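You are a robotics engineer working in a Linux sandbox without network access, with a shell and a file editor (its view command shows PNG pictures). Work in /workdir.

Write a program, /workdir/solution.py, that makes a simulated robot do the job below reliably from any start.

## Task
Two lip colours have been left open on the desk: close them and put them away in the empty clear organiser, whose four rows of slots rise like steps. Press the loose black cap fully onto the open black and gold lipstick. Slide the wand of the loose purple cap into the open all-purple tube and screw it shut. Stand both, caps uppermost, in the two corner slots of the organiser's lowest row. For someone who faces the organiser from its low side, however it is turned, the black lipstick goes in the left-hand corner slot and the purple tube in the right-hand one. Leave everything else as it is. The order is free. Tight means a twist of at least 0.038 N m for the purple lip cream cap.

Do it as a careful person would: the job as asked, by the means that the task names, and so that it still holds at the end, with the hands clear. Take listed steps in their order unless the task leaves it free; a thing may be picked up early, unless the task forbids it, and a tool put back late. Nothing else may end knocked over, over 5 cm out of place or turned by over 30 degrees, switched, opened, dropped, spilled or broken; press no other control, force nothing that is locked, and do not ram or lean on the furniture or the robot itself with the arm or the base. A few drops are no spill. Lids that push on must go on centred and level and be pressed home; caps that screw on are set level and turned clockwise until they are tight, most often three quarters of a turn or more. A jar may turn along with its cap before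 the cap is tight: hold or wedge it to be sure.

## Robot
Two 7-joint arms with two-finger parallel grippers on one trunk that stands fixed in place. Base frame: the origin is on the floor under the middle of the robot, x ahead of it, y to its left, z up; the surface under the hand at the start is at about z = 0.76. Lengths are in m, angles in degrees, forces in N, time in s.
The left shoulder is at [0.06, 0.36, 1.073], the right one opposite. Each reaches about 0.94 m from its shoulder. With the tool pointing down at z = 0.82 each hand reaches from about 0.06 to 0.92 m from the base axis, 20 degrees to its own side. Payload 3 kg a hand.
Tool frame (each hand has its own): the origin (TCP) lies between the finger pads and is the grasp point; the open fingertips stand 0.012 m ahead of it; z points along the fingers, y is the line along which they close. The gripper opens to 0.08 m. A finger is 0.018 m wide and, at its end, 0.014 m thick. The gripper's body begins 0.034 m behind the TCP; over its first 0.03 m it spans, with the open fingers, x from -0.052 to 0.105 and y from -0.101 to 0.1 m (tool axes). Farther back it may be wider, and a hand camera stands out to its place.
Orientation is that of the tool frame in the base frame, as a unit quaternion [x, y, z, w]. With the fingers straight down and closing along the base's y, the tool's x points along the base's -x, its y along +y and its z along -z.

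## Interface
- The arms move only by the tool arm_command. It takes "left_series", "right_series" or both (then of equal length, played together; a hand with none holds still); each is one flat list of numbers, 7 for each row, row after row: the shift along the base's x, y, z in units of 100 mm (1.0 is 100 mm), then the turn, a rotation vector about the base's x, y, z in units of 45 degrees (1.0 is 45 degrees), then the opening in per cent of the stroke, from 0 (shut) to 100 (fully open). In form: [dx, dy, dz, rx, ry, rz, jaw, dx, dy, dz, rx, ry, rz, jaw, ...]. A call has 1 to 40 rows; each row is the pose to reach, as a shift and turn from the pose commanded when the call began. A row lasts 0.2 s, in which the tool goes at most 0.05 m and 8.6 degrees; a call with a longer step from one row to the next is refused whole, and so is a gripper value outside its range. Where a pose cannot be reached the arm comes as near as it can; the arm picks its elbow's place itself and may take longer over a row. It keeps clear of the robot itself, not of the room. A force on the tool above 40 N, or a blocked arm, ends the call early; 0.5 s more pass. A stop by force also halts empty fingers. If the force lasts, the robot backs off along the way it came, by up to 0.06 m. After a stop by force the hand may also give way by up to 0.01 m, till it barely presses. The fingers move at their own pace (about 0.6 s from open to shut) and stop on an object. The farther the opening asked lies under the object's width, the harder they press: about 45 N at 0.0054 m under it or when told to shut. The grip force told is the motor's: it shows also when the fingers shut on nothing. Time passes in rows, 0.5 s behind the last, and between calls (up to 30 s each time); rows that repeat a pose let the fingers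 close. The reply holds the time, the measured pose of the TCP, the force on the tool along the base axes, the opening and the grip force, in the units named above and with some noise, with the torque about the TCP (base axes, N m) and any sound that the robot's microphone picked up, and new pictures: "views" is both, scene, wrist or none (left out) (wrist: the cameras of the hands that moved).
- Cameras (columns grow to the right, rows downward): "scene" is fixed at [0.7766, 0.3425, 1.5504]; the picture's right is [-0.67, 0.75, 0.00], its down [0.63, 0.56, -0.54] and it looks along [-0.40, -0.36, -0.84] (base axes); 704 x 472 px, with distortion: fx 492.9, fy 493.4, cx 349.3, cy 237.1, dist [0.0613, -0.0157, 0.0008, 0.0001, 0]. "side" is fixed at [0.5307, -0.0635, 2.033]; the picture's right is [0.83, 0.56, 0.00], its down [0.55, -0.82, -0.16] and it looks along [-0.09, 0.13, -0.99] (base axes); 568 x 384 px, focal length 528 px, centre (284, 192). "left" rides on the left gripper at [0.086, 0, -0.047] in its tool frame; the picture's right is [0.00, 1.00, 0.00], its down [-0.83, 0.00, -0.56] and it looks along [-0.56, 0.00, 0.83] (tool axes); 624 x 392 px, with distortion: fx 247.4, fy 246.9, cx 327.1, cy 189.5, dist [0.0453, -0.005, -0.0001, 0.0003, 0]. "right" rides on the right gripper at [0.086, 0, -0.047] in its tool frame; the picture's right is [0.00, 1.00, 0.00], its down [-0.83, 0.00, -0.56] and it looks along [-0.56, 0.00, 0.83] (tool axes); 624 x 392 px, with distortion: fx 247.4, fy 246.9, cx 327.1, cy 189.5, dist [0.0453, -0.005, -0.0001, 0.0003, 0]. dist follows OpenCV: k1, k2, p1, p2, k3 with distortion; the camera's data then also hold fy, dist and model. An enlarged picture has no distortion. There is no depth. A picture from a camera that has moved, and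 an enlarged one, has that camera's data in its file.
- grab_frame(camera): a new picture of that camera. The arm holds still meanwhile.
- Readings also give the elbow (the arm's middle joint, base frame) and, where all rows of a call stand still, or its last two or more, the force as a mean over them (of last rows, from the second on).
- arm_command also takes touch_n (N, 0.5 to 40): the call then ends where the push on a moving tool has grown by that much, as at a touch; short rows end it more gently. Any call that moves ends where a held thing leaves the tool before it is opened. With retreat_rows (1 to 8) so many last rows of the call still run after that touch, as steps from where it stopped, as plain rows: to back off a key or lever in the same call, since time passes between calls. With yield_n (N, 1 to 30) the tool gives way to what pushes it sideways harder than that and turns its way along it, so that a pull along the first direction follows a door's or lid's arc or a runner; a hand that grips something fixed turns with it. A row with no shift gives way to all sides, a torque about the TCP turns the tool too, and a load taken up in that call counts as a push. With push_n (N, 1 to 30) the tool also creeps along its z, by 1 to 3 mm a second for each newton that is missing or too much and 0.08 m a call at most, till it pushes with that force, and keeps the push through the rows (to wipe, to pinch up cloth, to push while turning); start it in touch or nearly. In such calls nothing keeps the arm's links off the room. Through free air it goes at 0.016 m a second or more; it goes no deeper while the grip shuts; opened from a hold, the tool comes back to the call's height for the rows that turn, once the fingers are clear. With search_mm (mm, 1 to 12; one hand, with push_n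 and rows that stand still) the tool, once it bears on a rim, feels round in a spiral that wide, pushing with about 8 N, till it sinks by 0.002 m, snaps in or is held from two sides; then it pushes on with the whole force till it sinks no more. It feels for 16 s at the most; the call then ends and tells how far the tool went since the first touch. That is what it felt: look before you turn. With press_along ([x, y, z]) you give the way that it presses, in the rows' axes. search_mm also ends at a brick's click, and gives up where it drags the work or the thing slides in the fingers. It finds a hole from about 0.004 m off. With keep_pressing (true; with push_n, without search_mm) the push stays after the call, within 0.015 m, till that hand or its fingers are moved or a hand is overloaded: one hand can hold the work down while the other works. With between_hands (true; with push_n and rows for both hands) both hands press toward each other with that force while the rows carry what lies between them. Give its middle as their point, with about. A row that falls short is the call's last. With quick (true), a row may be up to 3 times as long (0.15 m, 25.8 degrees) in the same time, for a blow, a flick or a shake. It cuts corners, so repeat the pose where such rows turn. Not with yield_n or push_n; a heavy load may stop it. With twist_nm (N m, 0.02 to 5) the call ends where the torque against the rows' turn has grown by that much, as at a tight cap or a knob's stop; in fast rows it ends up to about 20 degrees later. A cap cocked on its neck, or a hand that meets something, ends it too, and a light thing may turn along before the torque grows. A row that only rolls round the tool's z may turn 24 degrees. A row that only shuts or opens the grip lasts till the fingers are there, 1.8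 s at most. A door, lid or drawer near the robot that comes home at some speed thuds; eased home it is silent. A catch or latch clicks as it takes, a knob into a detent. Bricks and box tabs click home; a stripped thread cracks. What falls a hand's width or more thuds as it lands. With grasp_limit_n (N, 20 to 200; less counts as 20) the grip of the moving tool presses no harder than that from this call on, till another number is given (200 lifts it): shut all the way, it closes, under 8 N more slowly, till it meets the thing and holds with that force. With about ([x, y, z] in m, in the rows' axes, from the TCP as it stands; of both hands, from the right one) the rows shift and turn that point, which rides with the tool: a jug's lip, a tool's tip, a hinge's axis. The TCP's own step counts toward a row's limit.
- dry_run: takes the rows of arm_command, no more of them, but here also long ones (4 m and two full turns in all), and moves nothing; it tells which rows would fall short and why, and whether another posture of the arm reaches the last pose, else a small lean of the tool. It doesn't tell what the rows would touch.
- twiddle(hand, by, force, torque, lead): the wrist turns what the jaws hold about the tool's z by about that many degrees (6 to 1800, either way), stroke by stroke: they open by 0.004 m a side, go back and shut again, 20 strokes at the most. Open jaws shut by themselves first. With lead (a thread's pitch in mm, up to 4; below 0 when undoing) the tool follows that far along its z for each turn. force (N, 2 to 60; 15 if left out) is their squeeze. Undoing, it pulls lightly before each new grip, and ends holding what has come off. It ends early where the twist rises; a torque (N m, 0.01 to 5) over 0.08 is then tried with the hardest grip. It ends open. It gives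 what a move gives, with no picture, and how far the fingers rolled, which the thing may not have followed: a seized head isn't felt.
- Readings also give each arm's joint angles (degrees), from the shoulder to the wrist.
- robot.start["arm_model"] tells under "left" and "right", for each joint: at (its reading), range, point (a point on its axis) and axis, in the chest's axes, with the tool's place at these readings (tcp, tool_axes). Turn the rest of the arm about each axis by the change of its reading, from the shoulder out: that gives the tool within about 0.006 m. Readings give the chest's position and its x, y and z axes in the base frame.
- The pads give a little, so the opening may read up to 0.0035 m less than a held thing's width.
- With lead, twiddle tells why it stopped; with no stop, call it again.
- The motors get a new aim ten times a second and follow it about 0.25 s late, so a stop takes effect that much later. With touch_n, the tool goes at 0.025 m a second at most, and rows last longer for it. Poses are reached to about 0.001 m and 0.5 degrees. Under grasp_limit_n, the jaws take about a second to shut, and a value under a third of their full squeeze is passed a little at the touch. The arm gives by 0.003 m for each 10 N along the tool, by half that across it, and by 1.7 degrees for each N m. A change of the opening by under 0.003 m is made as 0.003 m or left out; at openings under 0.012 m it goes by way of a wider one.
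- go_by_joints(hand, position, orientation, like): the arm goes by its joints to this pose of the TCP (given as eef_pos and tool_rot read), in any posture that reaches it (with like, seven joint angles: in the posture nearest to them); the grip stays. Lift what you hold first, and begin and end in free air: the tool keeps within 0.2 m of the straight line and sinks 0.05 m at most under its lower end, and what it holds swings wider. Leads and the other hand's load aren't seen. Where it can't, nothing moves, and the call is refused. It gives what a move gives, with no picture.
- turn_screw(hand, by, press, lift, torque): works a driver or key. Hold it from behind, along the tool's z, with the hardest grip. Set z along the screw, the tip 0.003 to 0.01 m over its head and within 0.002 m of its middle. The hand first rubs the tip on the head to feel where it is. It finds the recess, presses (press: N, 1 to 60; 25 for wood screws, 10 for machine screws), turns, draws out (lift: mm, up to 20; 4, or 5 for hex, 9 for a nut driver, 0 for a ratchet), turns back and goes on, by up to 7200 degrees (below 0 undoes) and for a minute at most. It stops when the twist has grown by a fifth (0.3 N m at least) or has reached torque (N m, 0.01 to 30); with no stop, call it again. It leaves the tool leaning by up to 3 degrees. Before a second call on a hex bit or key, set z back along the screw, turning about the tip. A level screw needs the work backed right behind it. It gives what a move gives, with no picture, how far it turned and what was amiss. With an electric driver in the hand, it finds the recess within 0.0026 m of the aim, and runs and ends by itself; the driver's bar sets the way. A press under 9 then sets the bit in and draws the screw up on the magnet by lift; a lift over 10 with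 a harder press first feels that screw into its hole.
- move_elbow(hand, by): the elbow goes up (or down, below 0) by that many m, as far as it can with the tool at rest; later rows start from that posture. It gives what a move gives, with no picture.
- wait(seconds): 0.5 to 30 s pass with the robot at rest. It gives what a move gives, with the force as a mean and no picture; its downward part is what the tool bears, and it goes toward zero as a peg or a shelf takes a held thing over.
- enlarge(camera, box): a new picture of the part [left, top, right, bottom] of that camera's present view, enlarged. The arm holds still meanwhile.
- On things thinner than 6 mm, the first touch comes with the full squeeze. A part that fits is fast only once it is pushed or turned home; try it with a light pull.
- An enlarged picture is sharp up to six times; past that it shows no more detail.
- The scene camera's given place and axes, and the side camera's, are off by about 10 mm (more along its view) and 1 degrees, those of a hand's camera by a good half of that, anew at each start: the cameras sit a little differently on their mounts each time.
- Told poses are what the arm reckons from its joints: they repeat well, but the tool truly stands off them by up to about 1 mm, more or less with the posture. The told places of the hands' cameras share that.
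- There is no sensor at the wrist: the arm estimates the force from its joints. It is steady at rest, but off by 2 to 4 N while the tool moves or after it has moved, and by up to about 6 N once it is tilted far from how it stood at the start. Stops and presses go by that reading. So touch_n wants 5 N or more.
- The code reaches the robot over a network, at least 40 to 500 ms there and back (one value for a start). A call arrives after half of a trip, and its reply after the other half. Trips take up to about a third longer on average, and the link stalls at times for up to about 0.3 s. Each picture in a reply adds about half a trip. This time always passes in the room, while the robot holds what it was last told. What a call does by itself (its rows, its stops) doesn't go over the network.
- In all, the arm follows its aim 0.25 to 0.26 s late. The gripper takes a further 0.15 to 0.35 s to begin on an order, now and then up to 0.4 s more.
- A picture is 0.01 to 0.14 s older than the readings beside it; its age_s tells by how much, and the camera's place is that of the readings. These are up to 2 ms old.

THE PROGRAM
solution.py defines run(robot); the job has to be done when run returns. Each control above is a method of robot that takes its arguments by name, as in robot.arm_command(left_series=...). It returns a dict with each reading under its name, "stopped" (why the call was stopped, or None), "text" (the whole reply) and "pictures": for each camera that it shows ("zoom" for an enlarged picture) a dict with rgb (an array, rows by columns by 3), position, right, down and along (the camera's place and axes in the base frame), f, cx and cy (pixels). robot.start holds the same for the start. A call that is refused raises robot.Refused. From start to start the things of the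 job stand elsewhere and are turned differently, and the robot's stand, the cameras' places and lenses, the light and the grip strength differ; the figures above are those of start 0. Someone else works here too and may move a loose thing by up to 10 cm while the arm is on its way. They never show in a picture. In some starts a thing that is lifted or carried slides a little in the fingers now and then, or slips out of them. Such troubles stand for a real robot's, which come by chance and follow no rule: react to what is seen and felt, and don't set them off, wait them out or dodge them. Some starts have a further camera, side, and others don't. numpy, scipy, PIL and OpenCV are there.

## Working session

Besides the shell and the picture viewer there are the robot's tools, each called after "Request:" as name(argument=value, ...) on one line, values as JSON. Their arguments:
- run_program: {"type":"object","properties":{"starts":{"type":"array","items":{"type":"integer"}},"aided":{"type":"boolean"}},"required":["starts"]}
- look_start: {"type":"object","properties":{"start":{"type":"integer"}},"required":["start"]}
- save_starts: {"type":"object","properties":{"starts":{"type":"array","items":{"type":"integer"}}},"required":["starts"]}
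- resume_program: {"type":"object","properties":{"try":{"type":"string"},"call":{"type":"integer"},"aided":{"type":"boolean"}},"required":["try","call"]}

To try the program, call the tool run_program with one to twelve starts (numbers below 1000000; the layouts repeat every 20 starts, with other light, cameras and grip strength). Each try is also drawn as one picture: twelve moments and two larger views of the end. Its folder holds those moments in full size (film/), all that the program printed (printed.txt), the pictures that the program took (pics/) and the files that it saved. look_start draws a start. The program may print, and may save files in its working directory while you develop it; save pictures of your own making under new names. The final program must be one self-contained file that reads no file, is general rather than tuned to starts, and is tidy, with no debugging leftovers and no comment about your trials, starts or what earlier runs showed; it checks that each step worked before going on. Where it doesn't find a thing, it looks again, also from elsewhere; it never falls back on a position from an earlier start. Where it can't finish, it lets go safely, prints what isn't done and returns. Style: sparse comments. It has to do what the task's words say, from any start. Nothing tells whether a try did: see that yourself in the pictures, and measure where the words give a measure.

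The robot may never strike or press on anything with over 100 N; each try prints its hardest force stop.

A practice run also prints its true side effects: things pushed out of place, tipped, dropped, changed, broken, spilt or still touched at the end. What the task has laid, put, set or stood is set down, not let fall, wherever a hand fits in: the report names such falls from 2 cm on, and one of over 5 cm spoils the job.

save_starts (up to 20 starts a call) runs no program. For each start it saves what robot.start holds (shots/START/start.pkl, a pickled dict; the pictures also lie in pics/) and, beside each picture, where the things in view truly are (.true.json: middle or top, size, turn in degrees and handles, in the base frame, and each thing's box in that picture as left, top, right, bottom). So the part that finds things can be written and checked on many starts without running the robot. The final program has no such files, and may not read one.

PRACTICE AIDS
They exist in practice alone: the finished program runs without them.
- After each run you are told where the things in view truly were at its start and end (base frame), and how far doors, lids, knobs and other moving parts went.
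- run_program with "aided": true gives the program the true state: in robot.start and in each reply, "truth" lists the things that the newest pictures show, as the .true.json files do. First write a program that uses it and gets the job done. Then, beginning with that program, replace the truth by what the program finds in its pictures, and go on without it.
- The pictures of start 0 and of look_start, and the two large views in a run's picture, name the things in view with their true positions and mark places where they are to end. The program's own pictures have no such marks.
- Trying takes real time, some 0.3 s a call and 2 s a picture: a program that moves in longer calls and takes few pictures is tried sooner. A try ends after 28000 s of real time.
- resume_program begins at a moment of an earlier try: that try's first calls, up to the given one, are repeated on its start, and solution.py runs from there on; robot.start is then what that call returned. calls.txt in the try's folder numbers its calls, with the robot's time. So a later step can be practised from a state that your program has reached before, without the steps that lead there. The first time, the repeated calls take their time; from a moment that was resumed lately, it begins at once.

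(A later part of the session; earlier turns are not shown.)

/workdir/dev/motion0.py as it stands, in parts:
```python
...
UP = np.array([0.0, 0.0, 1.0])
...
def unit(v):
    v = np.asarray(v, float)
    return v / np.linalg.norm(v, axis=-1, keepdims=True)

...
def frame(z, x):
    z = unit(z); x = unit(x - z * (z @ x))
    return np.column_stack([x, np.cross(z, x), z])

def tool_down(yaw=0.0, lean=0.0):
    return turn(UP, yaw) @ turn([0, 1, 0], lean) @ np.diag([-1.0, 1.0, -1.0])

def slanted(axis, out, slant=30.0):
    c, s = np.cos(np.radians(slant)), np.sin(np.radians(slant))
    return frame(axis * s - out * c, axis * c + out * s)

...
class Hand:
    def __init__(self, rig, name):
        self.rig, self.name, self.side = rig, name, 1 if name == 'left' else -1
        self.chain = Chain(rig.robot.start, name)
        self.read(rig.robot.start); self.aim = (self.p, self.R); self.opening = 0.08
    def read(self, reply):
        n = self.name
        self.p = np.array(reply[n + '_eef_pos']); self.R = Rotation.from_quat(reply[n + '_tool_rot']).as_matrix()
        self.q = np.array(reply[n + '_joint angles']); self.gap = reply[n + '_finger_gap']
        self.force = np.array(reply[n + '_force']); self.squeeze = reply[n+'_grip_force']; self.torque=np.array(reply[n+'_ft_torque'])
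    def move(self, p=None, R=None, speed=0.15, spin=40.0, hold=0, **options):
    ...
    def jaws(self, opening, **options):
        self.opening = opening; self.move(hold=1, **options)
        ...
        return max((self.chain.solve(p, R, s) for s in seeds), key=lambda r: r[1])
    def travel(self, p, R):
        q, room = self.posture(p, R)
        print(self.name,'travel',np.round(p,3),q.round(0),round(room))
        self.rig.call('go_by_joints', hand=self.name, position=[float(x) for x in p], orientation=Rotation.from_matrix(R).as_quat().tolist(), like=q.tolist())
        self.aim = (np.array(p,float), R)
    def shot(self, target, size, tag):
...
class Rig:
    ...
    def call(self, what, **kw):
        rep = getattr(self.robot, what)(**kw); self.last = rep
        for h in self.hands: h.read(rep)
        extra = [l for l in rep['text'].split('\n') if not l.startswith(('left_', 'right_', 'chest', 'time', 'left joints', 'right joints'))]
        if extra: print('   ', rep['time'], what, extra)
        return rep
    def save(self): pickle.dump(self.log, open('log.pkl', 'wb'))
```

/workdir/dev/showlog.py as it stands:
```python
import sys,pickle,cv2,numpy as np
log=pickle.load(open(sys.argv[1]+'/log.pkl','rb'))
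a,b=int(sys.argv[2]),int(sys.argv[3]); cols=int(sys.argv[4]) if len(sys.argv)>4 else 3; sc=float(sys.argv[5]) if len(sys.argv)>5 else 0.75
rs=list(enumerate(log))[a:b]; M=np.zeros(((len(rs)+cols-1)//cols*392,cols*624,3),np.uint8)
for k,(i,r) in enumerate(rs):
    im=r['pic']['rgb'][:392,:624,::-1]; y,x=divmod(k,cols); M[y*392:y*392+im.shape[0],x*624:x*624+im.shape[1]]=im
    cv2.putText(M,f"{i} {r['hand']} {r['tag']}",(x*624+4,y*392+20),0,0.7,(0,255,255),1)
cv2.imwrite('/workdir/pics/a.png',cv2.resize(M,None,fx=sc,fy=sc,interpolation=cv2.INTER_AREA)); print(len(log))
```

View /workdir/pics/a.png

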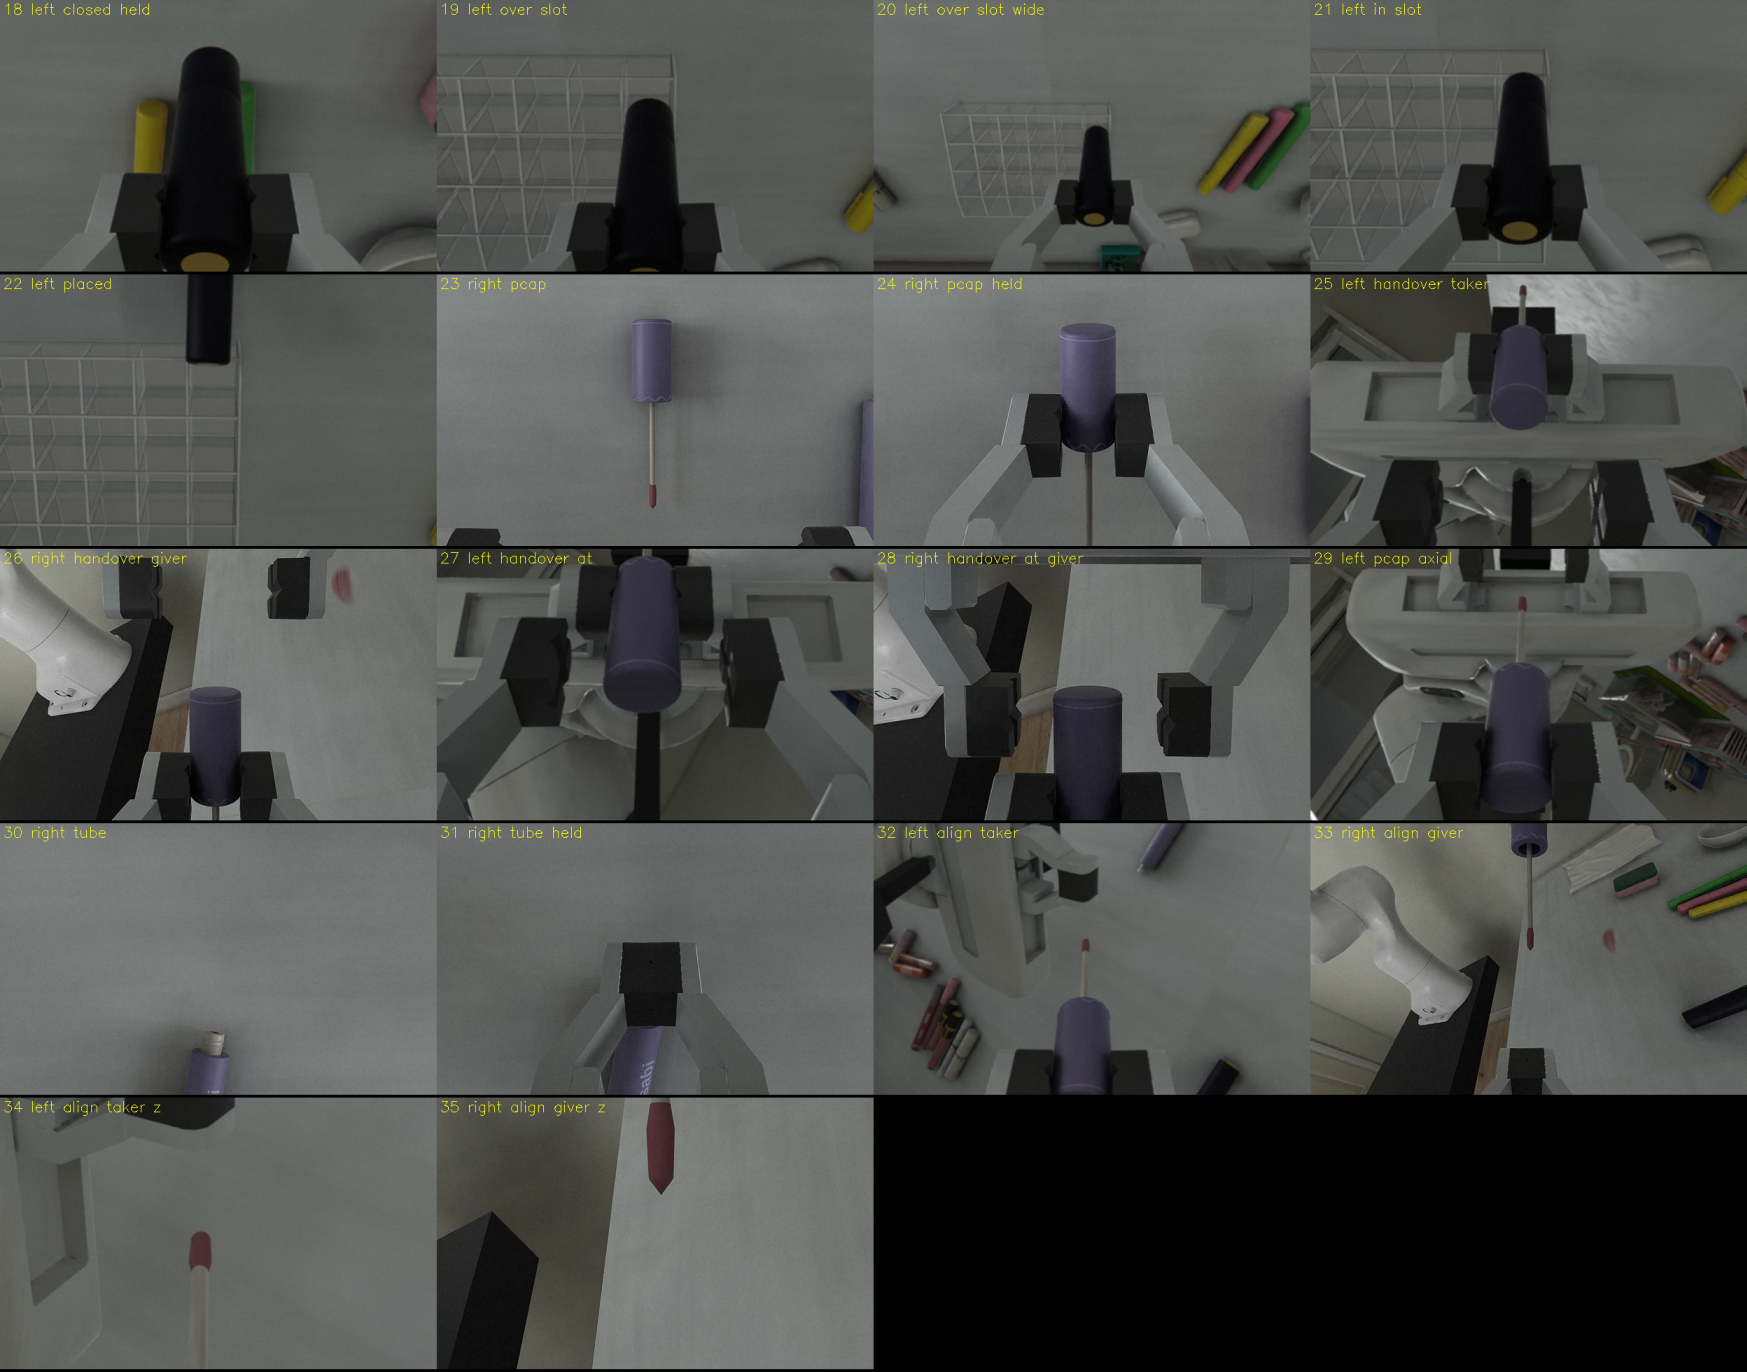

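```bash
cd /workdir; cat > dev/collect3.py <<'EOF'
import json, glob, os
def truth_of(start):
    T={}
    for f in glob.glob(f'/workdir/shots/{start%20}/pics/*.true.json'):
        for t in json.load(open(f))['things']: T.setdefault(t['name'],t)
    return T
def stage(side):
    el,az,roll=np.radians([40,-60,-45])
    a=np.array([np.cos(az)*np.cos(el),np.sin(az)*np.cos(el),np.sin(el)])
    up=unit(UP-a*a[2]); r=up*np.cos(roll)+np.cross(a,up)*np.sin(roll)
    m=np.array([1,side,1]); return np.array([0.48,0,0.94]),a*m,r*m
def st(h,tag): print(tag,h.name,h.p,'gap',h.gap,'F',h.force,'T',h.torque,'j7',h.q[6])
def say(rep,names=('purple lip cream','purple lip cream cap')):
    for t in rep.get('truth') or []:
        if t['name'] in names: print('      truth',{k:v for k,v in t.items() if k not in('box','size')})
def run(robot):
    rig=Rig(robot)
    try: body(rig,int(os.getcwd().split('start')[-1].split('_')[0]))
    finally: rig.save()
def body(rig,start):
    L,R=rig.hands; T=truth_of(start)
    bc=np.array(T['black lipstick cap']['centre'])
    off=bc-[0.5,0.23,0.784]
    tube=np.array([0.487,-0.07,0.7685])+off; pc=np.array([0.457,-0.17,0.7685])+off
    P,a,r=stage(-1)
    for h in (L,R):
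        h.travel([0.42,0.2*h.side,1.0],tool_down(0,45))
        for w in (0.02,0.06):
            h.jaws(w); h.move(hold=2); h.shot(h.p,0.06,'fingers')
        h.jaws(0.08)
    L.travel([0.45,0.33,1.02],tool_down())
    def pick(point,axis,centre,tag):
        Q=slanted(axis,UP); g=point+UP*0.0078
        R.travel(g-Q[:,2]*0.08+UP*0.08,Q); R.move(g-Q[:,2]*0.08,hold=1); say(R.shot(centre,0.11,tag))
        R.opening=0.036; R.move(g-Q[:,2]*0.03); R.move(g,speed=0.04,touch_n=8); R.jaws(0.0); st(R,'grip')
        R.move(g+UP*0.03,speed=0.08,hold=1); R.shot(R.p+axis*0.01,0.07,tag+' held')
        R.move(g+UP*0.15)
        R.travel(P+r*0.0078,slanted(a,r)); R.move(hold=1)
    X=np.array([1.,0,0])
    rim=pc+X*(-0.041+0.035)
    pick(rim-X*0.003,-X,pc,'pcap')
    top=P+a*0.032
    Q=frame(-a,-r)
    L.opening=0.036
    L.travel(top+a*0.09,Q); L.move(top+a*0.035,hold=1)
    L.shot(top-a*0.01,0.08,'handover taker'); R.shot(top+a*0.0,0.08,'handover giver')
    L.move(top-a*0.003,speed=0.03,touch_n=8); 
    L.jaws(0.0); R.jaws(0.04); L.move(top+a*0.09); L.shot(L.p-a*0.04,0.08,'pcap axial')
    L.travel([0.45,0.33,1.02],tool_down()); L.move(hold=1); L.shot(L.p-UP*0.04,0.08,'pcap axial')
    R.jaws(0.08)
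    pick(tube+X*(-0.037+0.022),X,tube,'tube')
    neck=P+a*0.052
    Q=frame(-a,-np.cross(a,r))
    L.travel(neck+a*0.14,Q); L.move(neck+a*(0.079+0.008),hold=1)
    say(L.shot(neck+a*0.015,0.11,'align taker')); R.shot(neck+a*0.015,0.12,'align giver')
    L.shot(neck,0.03,'align taker z'); R.shot(neck,0.03,'align giver z')
    st(L,'end'); st(R,'end')
EOF
cat dev/motion0.py dev/collect3.py > solution.py
```

```text
(no output)
```

Request:
run_program(starts=[1], aided=true)

```text
start 1: the program crashed; ended at 61 s after 51 calls; force stops 0; side effects: lip lavender is still touched; lip lavender/cap is still touched; picture: runs/008_start1/film.png
truly, at the start (base frame, m): black lipstick middle [0.548, 0.164, 0.773], turned -66.0 degrees; front row first slot top [0.603, 0.043, 0.763], turned -90.0 degrees; purple lip cream middle [0.437, -0.12, 0.768], turned -90.0 degrees; front row sixth slot top [0.603, -0.082, 0.763], turned -90.0 degrees; highlighter middle [0.644, 0.252, 0.767], turned 92.0 degrees; black lipstick sleeve middle [0.548, 0.164, 0.8], turned to -0.0 degrees (shut 0.0, open 360.0); highlighter middle [0.65, 0.226, 0.767], turned 87.0 degrees; black lipstick bullet middle [0.548, 0.164, 0.799], slid to -0.0 (shut 0.0, open 0.011); sponge middle [0.57, 0.37, 0.773]; green highlighter cap middle [0.69, 0.253, 0.767], turned 92.0 degrees; highlighter middle [0.656, 0.2, 0.767], turned 82.0 degrees; pink highlighter cap middle [0.696, 0.223, 0.767], turned 87.0 degrees; yellow highlighter cap middle [0.701, 0.193, 0.767], turned 82.0 degrees; small white dish middle [0.73, 0.37, 0.775], turned -90.0 degrees; black lipstick cap middle [0.45, 0.18, 0.784], turned -90.0 degrees; white earphone case lid middle [0.8, 0.175, 0.781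], turned to -0.0 degrees (shut 0.0, open 115.0)
truly, at the end (base frame, m): black lipstick middle [0.548, 0.164, 0.773], turned -66.0 degrees; front row first slot top [0.603, 0.043, 0.763], turned -90.0 degrees; purple lip cream middle [0.437, -0.12, 0.919], turned -90.0 degrees; front row sixth slot top [0.603, -0.082, 0.763], turned -90.0 degrees; purple lip cream cap middle [0.449, 0.33, 0.979], turned -81.0 degrees; black lipstick cap middle [0.45, 0.18, 0.784], turned -90.0 degrees; sponge middle [0.57, 0.37, 0.773]; clear lipstick organiser middle [0.64, -0.02, 0.791], turned -90.0 degrees; black lipstick sleeve middle [0.548, 0.164, 0.8], turned to -0.0 degrees (shut 0.0, open 360.0); black lipstick bullet middle [0.548, 0.164, 0.799], slid to -0.0 (shut 0.0, open 0.011); highlighter middle [0.644, 0.252, 0.767], turned 92.0 degrees; highlighter middle [0.65, 0.226, 0.767], turned 87.0 degrees; highlighter middle [0.656, 0.2, 0.767], turned 82.0 degrees; crusted cream lip oil cap middle [0.709, -0.265, 0.768], turned 81.0 degrees; crusted white lip tint cap middle [0.711, -0.284, 0.766], turned 82.0 degrees; pink-cap lip gloss cap middle [0.684, -0.34, 0.767], turned 86.0 degrees
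truly, parts that move: black lipstick sleeve turns from 0 (shut) to 360 (open) degrees: -0 at the start, -0 to -0 on the way, -0 at the end; black lipstick bullet slides from 0 (shut) to 11 (open) mm: -0 at the start, -0 to -0 on the way, -0 at the end; white earphone case lid turns from 0 (shut) to 115 (open) degrees: -0 at the start, -0 to -0 on the way, -0 at the end
3.   5.  -7. 134.   9.  71.  11.] 40
      truth {'name': 'purple lip cream', 'centre': [0.437, -0.12, 0.768], 'yaw': -90.0, 'tilt': 90, 'foot_top_z': [0.757, 0.78]}
      truth {'name': 'purple lip cream cap', 'centre': [0.407, -0.22, 0.768], 'yaw': -90.0, 'tilt': 90, 'foot_top_z': [0.76, 0.777]}
grip right [ 0.398  -0.2204  0.7766] gap 0.016 F [-1.  -2.1 -0.4] T [0.29 0.09 0.3 ] j7 6.8
right travel [ 0.483 -0.006  0.944] [ -3.  20.  25. 132.  93.  69.  62.] 42
left travel [0.527 0.081 1.018] [ 12.  10.   5. 119.  50.  74. -83.] 55
left travel [0.45 0.33 1.02] [ -0. -24.   5. 151.   2.  52.   2.] 23
right travel [ 0.382 -0.12   0.926] [ 19. -13.  14. 162. -68.  14. -81.] 12
      truth {'name': 'purple lip cream', 'centre': [0.437, -0.12, 0.768], 'yaw': -90.0, 'tilt': 90, 'foot_top_z': [0.757, 0.78]}
      truth {'name': 'purple lip cream cap', 'centre': [0.449, 0.331, 0.979], 'yaw': -81.0, 'tilt': 1, 'foot_top_z': [0.938, 1.02]}
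grip right [ 0.422  -0.1204  0.7759] gap 0.016 F [ 0.4  0.1 -1. ] T [-0.19  0.06  0.12] j7 -35.7
right travel [ 0.483 -0.006  0.944] [ -3.  20.  25. 132.  93.  69.  62.] 42
Traceback (most recent call last):
  File "solution.py", line 132, in run
    try: body(rig,int(os.getcwd().split('start')[-1].split('_')[0]))
         ~~~~^^^^^^^^^^^^^^^^^^^^^^^^^^^^^^^^^^^^^^^^^^^^^^^^^^^^^^^
  File "solution.py", line 165, in body
    pick(tube+X*(-0.037+0.022),X,tube,'tube')
    ~~~~^^^^^^^^^^^^^^^^^^^^^^^^^^^^^^^^^^^^^
  File "solution.py", line 152, in pick
    R.travel(P+r*0.0078,slanted(a,r)); R.move(hold=1)
    ~~~~~~~~^^^^^^^^^^^^^^^^^^^^^^^^^
  File "solution.py", line 90, in travel
    self.rig.call('go_by_joints', hand=self.name, position=[float(x) for x in p], orientation=Rotation.from_matrix(R).as_quat().tolist(), like=q.tolist())
    ~~~~~~~~~~~~~^^^^^^^^^^^^^^^^^^^^^^^^^^^^^^^^^^^^^^^^^^^^^^^^^^^^^^^^^^^^^^^^^^^^^^^^^^^^^^^^^^^^^^^^^^^^^^^^^^^^^^^^^^^^^^^^^^^^^^^^^^^^^^^^^^^^^^^^^
  File "solution.py", line 109, in call
    rep = getattr(self.robot, what)(**kw); self.last = rep
Refused: it found no way there; nothing moved
```

```bash
cd /workdir; python - <<'EOF'
s=open('dev/motion0.py').read()
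s=s.replace('''        print(self.name,'travel',np.round(p,3),q.round(0),round(room))
        self.rig.call('go_by_joints', hand=self.name, position=[float(x) for x in p], orientation=Rotation.from_matrix(R).as_quat().tolist(), like=q.tolist())
''','''        try:
            self.rig.call('go_by_joints', hand=self.name, position=[float(x) for x in p], orientation=Rotation.from_matrix(R).as_quat().tolist(), like=q.tolist())
        except self.rig.robot.Refused:
            print('refused',self.q,q.round(0))
            if not again: raise
            self.travel([0.5,0.2*self.side,1.06],tool_down(0,20),False); self.travel(p,R,False)
''').replace('def travel(self, p, R):','def travel(self, p, R, again=True):')
open('dev/motion0.py','w').write(s)
EOF
cat dev/motion0.py dev/collect3.py > solution.py
```

```text
(no output)
```

Request:
run_program(starts=[1], aided=true)

```text
start 1: the program ran to its end; ended at 73 s after 60 calls; force stops 0; side effects: lip lavender is still touched; lip lavender/cap is still touched; picture: runs/009_start1/film.png
truly, at the start (base frame, m): black lipstick middle [0.548, 0.164, 0.773], turned -66.0 degrees; front row first slot top [0.603, 0.043, 0.763], turned -90.0 degrees; purple lip cream middle [0.437, -0.12, 0.768], turned -90.0 degrees; front row sixth slot top [0.603, -0.082, 0.763], turned -90.0 degrees; highlighter middle [0.644, 0.252, 0.767], turned 92.0 degrees; black lipstick sleeve middle [0.548, 0.164, 0.8], turned to -0.0 degrees (shut 0.0, open 360.0); highlighter middle [0.65, 0.226, 0.767], turned 87.0 degrees; black lipstick bullet middle [0.548, 0.164, 0.799], slid to -0.0 (shut 0.0, open 0.011); sponge middle [0.57, 0.37, 0.773]; green highlighter cap middle [0.69, 0.253, 0.767], turned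 92.0 degrees; highlighter middle [0.656, 0.2, 0.767], turned 82.0 degrees; pink highlighter cap middle [0.696, 0.223, 0.767], turned 87.0 degrees; yellow highlighter cap middle [0.701, 0.193, 0.767], turned 82.0 degrees; small white dish middle [0.73, 0.37, 0.775], turned -90.0 degrees; black lipstick cap middle [0.45, 0.18, 0.784], turned -90.0 degrees; white earphone case lid middle [0.8, 0.175, 0.781], turned to -0.0 degrees (shut 0.0, open 115.0)
truly, at the end (base frame, m): black lipstick middle [0.548, 0.164, 0.773], turned -66.0 degrees; front row first slot top [0.603, 0.043, 0.763], turned -90.0 degrees; purple lip cream middle [0.485, 0.011, 0.949], turned -32.0 degrees; front row sixth slot top [0.603, -0.082, 0.763], turned -90.0 degrees; purple lip cream cap middle [0.519, 0.067, 1.004], turned -72.0 degrees; clear lipstick organiser middle [0.64, -0.02, 0.791], turned -90.0 degrees; black lipstick sleeve middle [0.548, 0.164, 0.8], turned to -0.0 degrees (shut 0.0, open 360.0); black lipstick bullet middle [0.548, 0.164, 0.799], slid to -0.0 (shut 0.0, open 0.011); black lipstick cap middle [0.45, 0.18, 0.784], turned -90.0 degrees; highlighter middle [0.656, 0.2, 0.767], turned 82.0 degrees; highlighter middle [0.65, 0.226, 0.767], turned 87.0 degrees; highlighter middle [0.644, 0.252, 0.767], turned 92.0 degrees; yellow highlighter cap middle [0.701, 0.193, 0.767], turned 82.0 degrees; pink highlighter cap middle [0.696, 0.223, 0.767], turned 87.0 degrees; green highlighter cap middle [0.69, 0.253, 0.767], turned 92.0 degrees; white earphone case lid middle [0.8, 0.175, 0.781], turned to -0.0 degrees (shut 0.0, open 115.0)
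truly, parts that move: black lipstick sleeve turns from 0 (shut) to 360 (open) degrees: -0 at the start, -0 to -0 on the way, -0 at the end; black lipstick bullet slides from 0 (shut) to 11 (open) mm: -0 at the start, -0 to -0 on the way, -0 at the end; white earphone case lid turns from 0 (shut) to 115 (open) degrees: -0 at the start, -0 to -0 on the way, -0 at the end
      truth {'name': 'purple lip cream', 'centre': [0.437, -0.12, 0.768], 'yaw': -90.0, 'tilt': 90, 'foot_top_z': [0.757, 0.78]}
      truth {'name': 'purple lip cream cap', 'centre': [0.407, -0.22, 0.768], 'yaw': -90.0, 'tilt': 90, 'foot_top_z': [0.76, 0.777]}
grip right [ 0.3976 -0.22    0.7761] gap 0.016 F [ 0.4 -0.4 -1.3] T [0.09 0.24 0.38] j7 6.8
      truth {'name': 'purple lip cream', 'centre': [0.437, -0.12, 0.768], 'yaw': -90.0, 'tilt': 90, 'foot_top_z': [0.757, 0.78]}
      truth {'name': 'purple lip cream cap', 'centre': [0.45, 0.331, 0.982], 'yaw': -94.0, 'tilt': 1, 'foot_top_z': [0.941, 1.022]}
grip right [ 0.4216 -0.1203  0.7763] gap 0.016 F [-1.1 -1.2 -0.4] T [-0.02 -0.15  0.28] j7 -35.0
refused [ 14.3  -8.   15.3 156.8 -69.6  13.  -83.8] [ -3.  20.  25. 132.  93.  69.  62.]
      truth {'name': 'purple lip cream', 'centre': [0.485, 0.011, 0.949], 'yaw': -32.0, 'tilt': 52, 'foot_top_z': [0.919, 0.979]}
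      truth {'name': 'purple lip cream cap', 'centre': [0.519, 0.067, 1.004], 'yaw': -72.0, 'tilt': 49, 'foot_top_z': [0.969, 1.04]}
end left [0.5331 0.0919 1.0293] gap 0.016 F [-0.2 -2.4 -2.5] T [-0.12 -0.12 -0.14] j7 6.5
end right [ 0.4828 -0.0061  0.9439] gap 0.016 F [ 1.1 -0.9 -0.2] T [-0.2  -0.11  0.4 ] j7 61.9
```

```bash
cd /workdir; python dev/showlog.py runs/009_start1 4 20 4 0.7; tail -3 runs/009_start1/calls.txt
```

```text
16
57 72.9 s enlarge
58 73.0 s enlarge
59 73.0 s enlarge
```

View /workdir/pics/a.png

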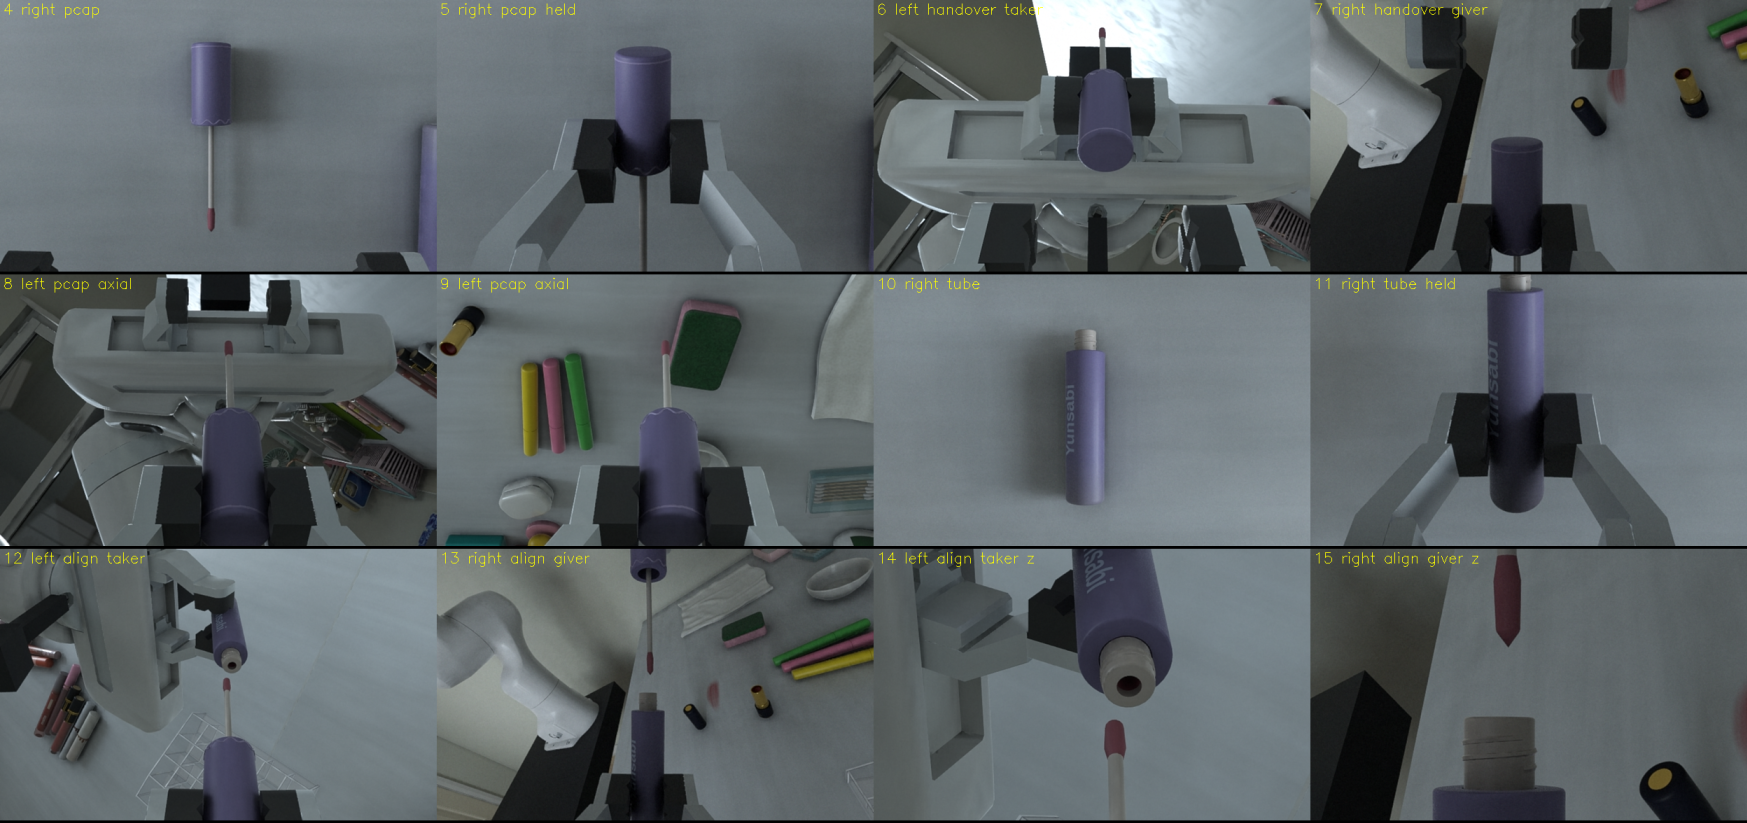

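```bash
cd /workdir; cat > dev/res1.py <<'EOF'
def stage(side):
    el,az,roll=np.radians([40,-60,-45])
    a=np.array([np.cos(az)*np.cos(el),np.sin(az)*np.cos(el),np.sin(el)])
    up=unit(UP-a*a[2]); r=up*np.cos(roll)+np.cross(a,up)*np.sin(roll)
    m=np.array([1,side,1]); return np.array([0.48,0,0.94]),a*m,r*m
def run(robot):
    rig=Rig(robot)
    try: body(rig)
    finally: rig.save()
def body(rig):
    L,R=rig.hands; P,a,r=stage(-1); neck=P+a*0.052
    L.opening=R.opening=0
    def st(tag): print(tag,'depth %.1f'%((neck-L.p)@a*1000+79),'F',(L.force@L.R).round(1),'T',(L.torque@L.R).round(2),'FR',(R.force@L.R).round(1),L.gap,L.q[6])
    p=L.p+L.R[:,1]*0.0023-R.R[:,1]*0.001
    L.move(p+a*0.01); L.move(p,hold=2)
    L.shot(neck,0.03,'t'); R.shot(neck,0.03,'g'); st('start')
    for k in range(17):
        s=L.move(L.aim[0]-a*0.004,speed=0.02,touch_n=8,hold=1); st('in')
        if k in (2,5,10,12): L.shot(neck,0.05,'t'); R.shot(neck,0.05,'g')
        if s: break
    L.shot(neck,0.05,'t'); R.shot(neck,0.06,'g')
EOF
sed -i 's/self.chain = Chain(rig.robot.start, name)/self.chain = Chain(rig.robot.start if "arm_model" in rig.robot.start else pickle.load(open("\/workdir\/shots\/1\/start.pkl","rb")), name)/' dev/motion0.py
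cat dev/motion0.py dev/res1.py > solution.py
```

```text
(no output)
```

Request:
resume_program(try="009_start1", call=55, aided=true)

```text
start 1: the program ran to its end; ended at 94 s after 31 calls; force stops 0; side effects: lip lavender is still touched; lip lavender/cap is still touched; picture: runs/010_start1/film.png
truly, at the start (base frame, m): black lipstick middle [0.548, 0.164, 0.773], turned -66.0 degrees; front row first slot top [0.603, 0.043, 0.763], turned -90.0 degrees; purple lip cream middle [0.437, -0.12, 0.768], turned -90.0 degrees; front row sixth slot top [0.603, -0.082, 0.763], turned -90.0 degrees; highlighter middle [0.644, 0.252, 0.767], turned 92.0 degrees; black lipstick sleeve middle [0.548, 0.164, 0.8], turned to -0.0 degrees (shut 0.0, open 360.0); highlighter middle [0.65, 0.226, 0.767], turned 87.0 degrees; black lipstick bullet middle [0.548, 0.164, 0.799], slid to -0.0 (shut 0.0, open 0.011); sponge middle [0.57, 0.37, 0.773]; green highlighter cap middle [0.69, 0.253, 0.767], turned 92.0 degrees; highlighter middle [0.656, 0.2, 0.767], turned 82.0 degrees; pink highlighter cap middle [0.696, 0.223, 0.767], turned 87.0 degrees; yellow highlighter cap middle [0.701, 0.193, 0.767], turned 82.0 degrees; small white dish middle [0.73, 0.37, 0.775], turned -90.0 degrees; black lipstick cap middle [0.45, 0.18, 0.784], turned -90.0 degrees; white earphone case lid middle [0.8, 0.175, 0.781], turned to -0.0 degrees (shut 0.0, open 115.0)
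truly, at the end (base frame, m): black lipstick middle [0.548, 0.164, 0.773], turned -66.0 degrees; front row first slot top [0.603, 0.043, 0.763], turned -90.0 degrees; purple lip cream middle [0.485, 0.007, 0.945], turned -32.0 degrees; front row sixth slot top [0.603, -0.082, 0.763], turned -90.0 degrees; purple lip cream cap middle [0.495, 0.027, 0.964], turned -72.0 degrees; black lipstick sleeve middle [0.548, 0.164, 0.8], turned to -0.0 degrees (shut 0.0, open 360.0); black lipstick bullet middle [0.548, 0.164, 0.799], slid to -0.0 (shut 0.0, open 0.011); clear lipstick organiser middle [0.64, -0.02, 0.791], turned -90.0 degrees; black lipstick cap middle [0.45, 0.18, 0.784], turned -90.0 degrees; highlighter middle [0.656, 0.2, 0.767], turned 82.0 degrees; highlighter middle [0.65, 0.226, 0.767], turned 87.0 degrees; highlighter middle [0.644, 0.252, 0.767], turned 92.0 degrees; yellow highlighter cap middle [0.701, 0.193, 0.767], turned 82.0 degrees; pink highlighter cap middle [0.696, 0.223, 0.767], turned 87.0 degrees; green highlighter cap middle [0.69, 0.253, 0.767], turned 92.0 degrees; crusted cream lip oil cap middle [0.709, -0.265, 0.768], turned 81.0 degrees
truly, parts that move: black lipstick sleeve turns from 0 (shut) to 360 (open) degrees: -0 at the start, -0 to -0 on the way, -0 at the end; black lipstick bullet slides from 0 (shut) to 11 (open) mm: -0 at the start, -0 to -0 on the way, -0 at the end; white earphone case lid turns from 0 (shut) to 115 (open) degrees: -0 at the start, -0 to -0 on the way, -0 at the end
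start depth -8.4 F [-2.5 -1.4  3. ] T [-0.18  0.25  0.2 ] FR [-0.5 -1.2 -0.3] 0.016 6.6
in depth -4.2 F [-1.9 -1.4  2.2] T [-0.14  0.15  0.18] FR [-0.5 -1.2 -0.3] 0.016 6.4
in depth -0.3 F [-2.2 -1.9  1.8] T [-0.14  0.14  0.26] FR [-0.4 -1.2 -0.3] 0.016 6.3
in depth 4.1 F [-1.9 -1.   2.2] T [-0.03  0.06  0.2 ] FR [-0.5 -1.2 -0.2] 0.016 6.2
in depth 7.5 F [-1.2 -1.8  2.1] T [-0.08  0.09  0.17] FR [-1.7 -0.5 -0.3] 0.016 6.1
in depth 12.0 F [-1.4 -2.4  1.8] T [-0.09  0.07  0.21] FR [-1.  -0.7 -0.9] 0.016 6.1
in depth 16.0 F [-2.1 -1.6  2.9] T [-0.03  0.21  0.2 ] FR [-0.9 -0.9 -1. ] 0.016 6.0
in depth 19.8 F [-1.8 -1.2  3.3] T [-0.01  0.12  0.27] FR [-0.9 -0.6 -0.8] 0.016 5.9
in depth 24.5 F [-1.8 -1.   3.4] T [-0.1   0.08  0.17] FR [-0.6 -0.8 -1. ] 0.016 5.8
in depth 28.5 F [-1.6 -1.7  2.7] T [0.02 0.14 0.21] FR [-1.  -0.1 -0.6] 0.016 5.6
in depth 32.2 F [-0.9 -1.2  3.1] T [0.04 0.13 0.17] FR [-1.4 -0.4 -0.4] 0.016 5.5
in depth 36.5 F [-1.2 -1.2  3. ] T [0.03 0.11 0.12] FR [-2.1  0.2 -0.4] 0.016 5.3
in depth 39.7 F [-0.7 -1.1  2.5] T [0.09 0.21 0.17] FR [-2.4  0.4  0.2] 0.016 5.2
in depth 44.4 F [-0.8 -1.6  2. ] T [0.03 0.32 0.14] FR [-2.5  0.5  0.1] 0.016 5.1
in depth 48.1 F [-1.2 -2.4  1.8] T [0.   0.35 0.19] FR [-2.7  0.3  0.6] 0.016 4.9
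in depth 50.0 F [-0.4 -2.2 -2.1] T [-0.06  0.42  0.17] FR [-2.9  0.1  4.3] 0.016 4.9
in depth 51.7 F [-0.1 -1.5 -4.7] T [0.06 0.38 0.23] FR [-1.5 -0.5  8.2] 0.016 4.9
in depth 53.7 F [ 0.7 -1.9 -9.4] T [-0.02  0.36  0.15] FR [-3.7 -0.7 12.9] 0.016 4.8
```

```bash
cd /workdir; python dev/showlog.py runs/010_start1 0 12 4 0.7; tail -8 runs/010_start1/calls.txt; head -3 runs/010_start1/calls.txt
```

```text
12
79 89.9 s enlarge
80 90.0 s enlarge
81 91.0 s arm_command
82 91.9 s arm_command
83 92.8 s arm_command
84 93.8 s arm_command
85 93.8 s enlarge
86 93.9 s enlarge
1 1.7 s go_by_joints
2 3.2 s arm_command
3 4.4 s arm_command
```

View /workdir/pics/a.png

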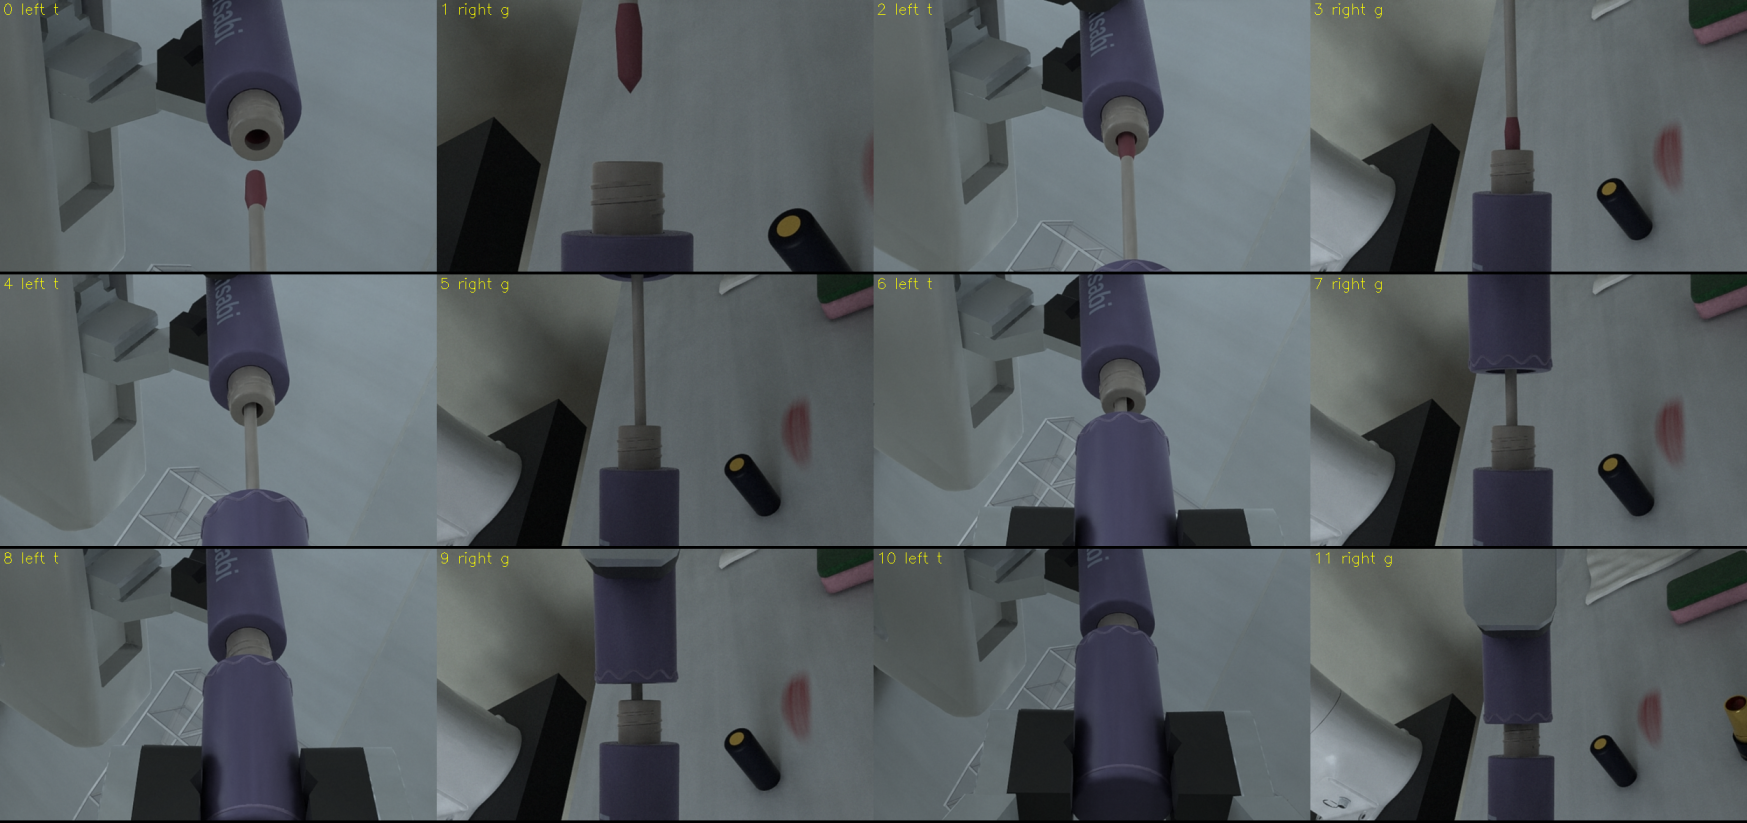

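```bash
cd /workdir; cat > dev/res1.py <<'EOF'
def stage(side):
    el,az,roll=np.radians([40,-60,-45])
    a=np.array([np.cos(az)*np.cos(el),np.sin(az)*np.cos(el),np.sin(el)])
    up=unit(UP-a*a[2]); r=up*np.cos(roll)+np.cross(a,up)*np.sin(roll)
    m=np.array([1,side,1]); return np.array([0.48,0,0.94]),a*m,r*m
def run(robot):
    rig=Rig(robot)
    try: body(rig)
    finally: rig.save()
def body(rig):
    L,R=rig.hands; P,a,r=stage(-1); neck=P+a*0.052
    L.opening=R.opening=0
    def st(tag): print(tag,'rel',((L.p-R.p)@L.R*1000).round(1),'F',(L.force@L.R).round(1),'T',(L.torque@L.R).round(2),'FR',(R.force@L.R).round(1),'TR',(R.torque@L.R).round(3),L.gap,L.q[6])
    st('start'); Q=L.R
    L.move(L.p+Q[:,0]*0.0012+a*0.002,hold=2); st('side'); L.shot(neck,0.04,'t'); R.shot(neck,0.04,'g')
    for k in range(5):
        s=L.move(L.aim[0]-a*0.002,speed=0.02,hold=1); st('in')
        if (R.force@Q)[2]>4: break
    L.shot(neck,0.04,'t'); R.shot(neck,0.04,'g')
    for k in range(4):
        rep=rig.call('twiddle',hand='left',by=360,force=15,torque=0.05,lead=2); st('tw')
        L.shot(neck,0.05,'t'); R.shot(neck,0.05,'g')
        print(rep['truth'])if k==9 else 0
EOF
cat dev/motion0.py dev/res1.py > solution.py
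```

```text
(no output)
```

Request:
resume_program(try="010_start1", call=78, aided=true)

```text
start 1: the program ran to its end; ended at 193 s after 22 calls; force stops 0; side effects: lip lavender is still touched; picture: runs/011_start1/film.png
truly, at the start (base frame, m): black lipstick middle [0.548, 0.164, 0.773], turned -66.0 degrees; front row first slot top [0.603, 0.043, 0.763], turned -90.0 degrees; purple lip cream middle [0.437, -0.12, 0.768], turned -90.0 degrees; front row sixth slot top [0.603, -0.082, 0.763], turned -90.0 degrees; highlighter middle [0.644, 0.252, 0.767], turned 92.0 degrees; black lipstick sleeve middle [0.548, 0.164, 0.8], turned to -0.0 degrees (shut 0.0, open 360.0); highlighter middle [0.65, 0.226, 0.767], turned 87.0 degrees; black lipstick bullet middle [0.548, 0.164, 0.799], slid to -0.0 (shut 0.0, open 0.011); sponge middle [0.57, 0.37, 0.773]; green highlighter cap middle [0.69, 0.253, 0.767], turned 92.0 degrees; highlighter middle [0.656, 0.2, 0.767], turned 82.0 degrees; pink highlighter cap middle [0.696, 0.223, 0.767], turned 87.0 degrees; yellow highlighter cap middle [0.701, 0.193, 0.767], turned 82.0 degrees; small white dish middle [0.73, 0.37, 0.775], turned -90.0 degrees; black lipstick cap middle [0.45, 0.18, 0.784], turned -90.0 degrees; white earphone case lid middle [0.8, 0.175, 0.781], turned to -0.0 degrees (shut 0.0, open 115.0)
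truly, at the end (base frame, m): black lipstick middle [0.548, 0.164, 0.773], turned -66.0 degrees; front row first slot top [0.603, 0.043, 0.763], turned -90.0 degrees; purple lip cream middle [0.485, 0.011, 0.949], turned -34.0 degrees; front row sixth slot top [0.603, -0.082, 0.763], turned -90.0 degrees; purple lip cream cap middle [0.494, 0.025, 0.963], turned -122.0 degrees; black lipstick sleeve middle [0.548, 0.164, 0.8], turned to -0.0 degrees (shut 0.0, open 360.0); black lipstick bullet middle [0.548, 0.164, 0.799], slid to -0.0 (shut 0.0, open 0.011); clear lipstick organiser middle [0.64, -0.02, 0.791], turned -90.0 degrees; black lipstick cap middle [0.45, 0.18, 0.784], turned -90.0 degrees; highlighter middle [0.656, 0.2, 0.767], turned 82.0 degrees; highlighter middle [0.65, 0.226, 0.767], turned 87.0 degrees; highlighter middle [0.644, 0.252, 0.767], turned 92.0 degrees; yellow highlighter cap middle [0.701, 0.193, 0.767], turned 82.0 degrees; pink highlighter cap middle [0.696, 0.223, 0.767], turned 87.0 degrees; green highlighter cap middle [0.69, 0.253, 0.767], turned 92.0 degrees; crusted cream lip oil cap middle [0.709, -0.265, 0.768], turned 81.0 degrees
truly, parts that move: black lipstick sleeve turns from 0 (shut) to 360 (open) degrees: -0 at the start, -0 to -0 on the way, -0 at the end; black lipstick bullet slides from 0 (shut) to 11 (open) mm: -0 at the start, -0 to -0 on the way, -0 at the end; white earphone case lid turns from 0 (shut) to 115 (open) degrees: -0 at the start, -0 to -0 on the way, -0 at the end
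start rel [  0.8   9.8 -86.9] F [-0.6 -0.6  1.1] T [0.2  0.33 0.15] FR [-2.2  0.2 -0.1] TR [ 0.454 -0.299  0.01 ] 0.0157 5.2
side rel [  1.3   9.8 -87.3] F [-1.6 -1.6  3. ] T [0.05 0.13 0.28] FR [-0.8 -0.2 -0.9] TR [ 0.358 -0.39  -0.134] 0.0157 5.3
in rel [  1.1   9.7 -87. ] F [-2.1 -2.2  1.9] T [0.09 0.18 0.23] FR [-0.7  0.1  0.4] TR [ 0.37  -0.409 -0.14 ] 0.0157 5.2
in rel [  1.3   9.8 -84. ] F [-1.9 -1.3  2. ] T [0.03 0.05 0.18] FR [-0.4 -0.5 -0.1] TR [ 0.367 -0.425 -0.144] 0.0157 5.3
in rel [  1.3   9.9 -83.1] F [-2.  -2.   1.1] T [0.05 0.1  0.19] FR [-0.4  0.1  0.5] TR [ 0.37  -0.424 -0.127] 0.0157 5.1
in rel [  1.1   9.6 -82.7] F [-1.5 -1.6 -1.3] T [ 0.09 -0.02  0.18] FR [ 0.1 -1.7  3.1] TR [ 0.514 -0.374 -0.125] 0.0157 5.1
in rel [  0.9   9.4 -82.7] F [-1.  -1.2 -3.5] T [ 0.11 -0.11  0.2 ] FR [ 0.2 -1.3  5.1] TR [ 0.604 -0.442 -0.179] 0.0157 5.1
    155.8 twiddle ['fingers rolled: 360.0', 'strokes: 10']
tw rel [ -0.7   9.6 -74.3] F [-0.9 -2.8  2.4] T [-0.25 -0.16  0.26] FR [-1.6 -1.5 -1.1] TR [ 0.43  -0.311 -0.109] 0.0262 7.3
    169.3 twiddle ['fingers rolled: 32.0', 'strokes: 2', 'stopped: the twist at the wrist rose to the torque asked for']
tw rel [ -4.5   8.6 -74.8] F [-0.8 -1.9  2.3] T [-0.13  0.02  0.28] FR [-2.9 -0.2 -0.9] TR [ 0.434 -0.107 -0.084] 0.0262 30.1
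    180.5 twiddle ['fingers rolled: 1.0', 'strokes: 2', 'stopped: the twist at the wrist rose to the torque asked for']
tw rel [ -4.3   8.1 -75. ] F [-0.5 -2.7  2.3] T [-0.17 -0.12  0.18] FR [-0.9 -1.3 -0.6] TR [ 0.401  0.001 -0.018] 0.0262 27.9
    192.6 twiddle ['fingers rolled: 2.0', 'strokes: 2', 'stopped: the twist at the wrist rose to the torque asked for']
tw rel [ -4.    7.6 -75.3] F [-1.4 -1.5  2.7] T [-0.14 -0.03  0.3 ] FR [-1.5  0.5 -0.5] TR [ 0.382 -0.025 -0.078] 0.0262 25.1
```

```bash
cd /workdir; python dev/showlog.py runs/011_start1 0 12 4 0.7
```

```text
12
```

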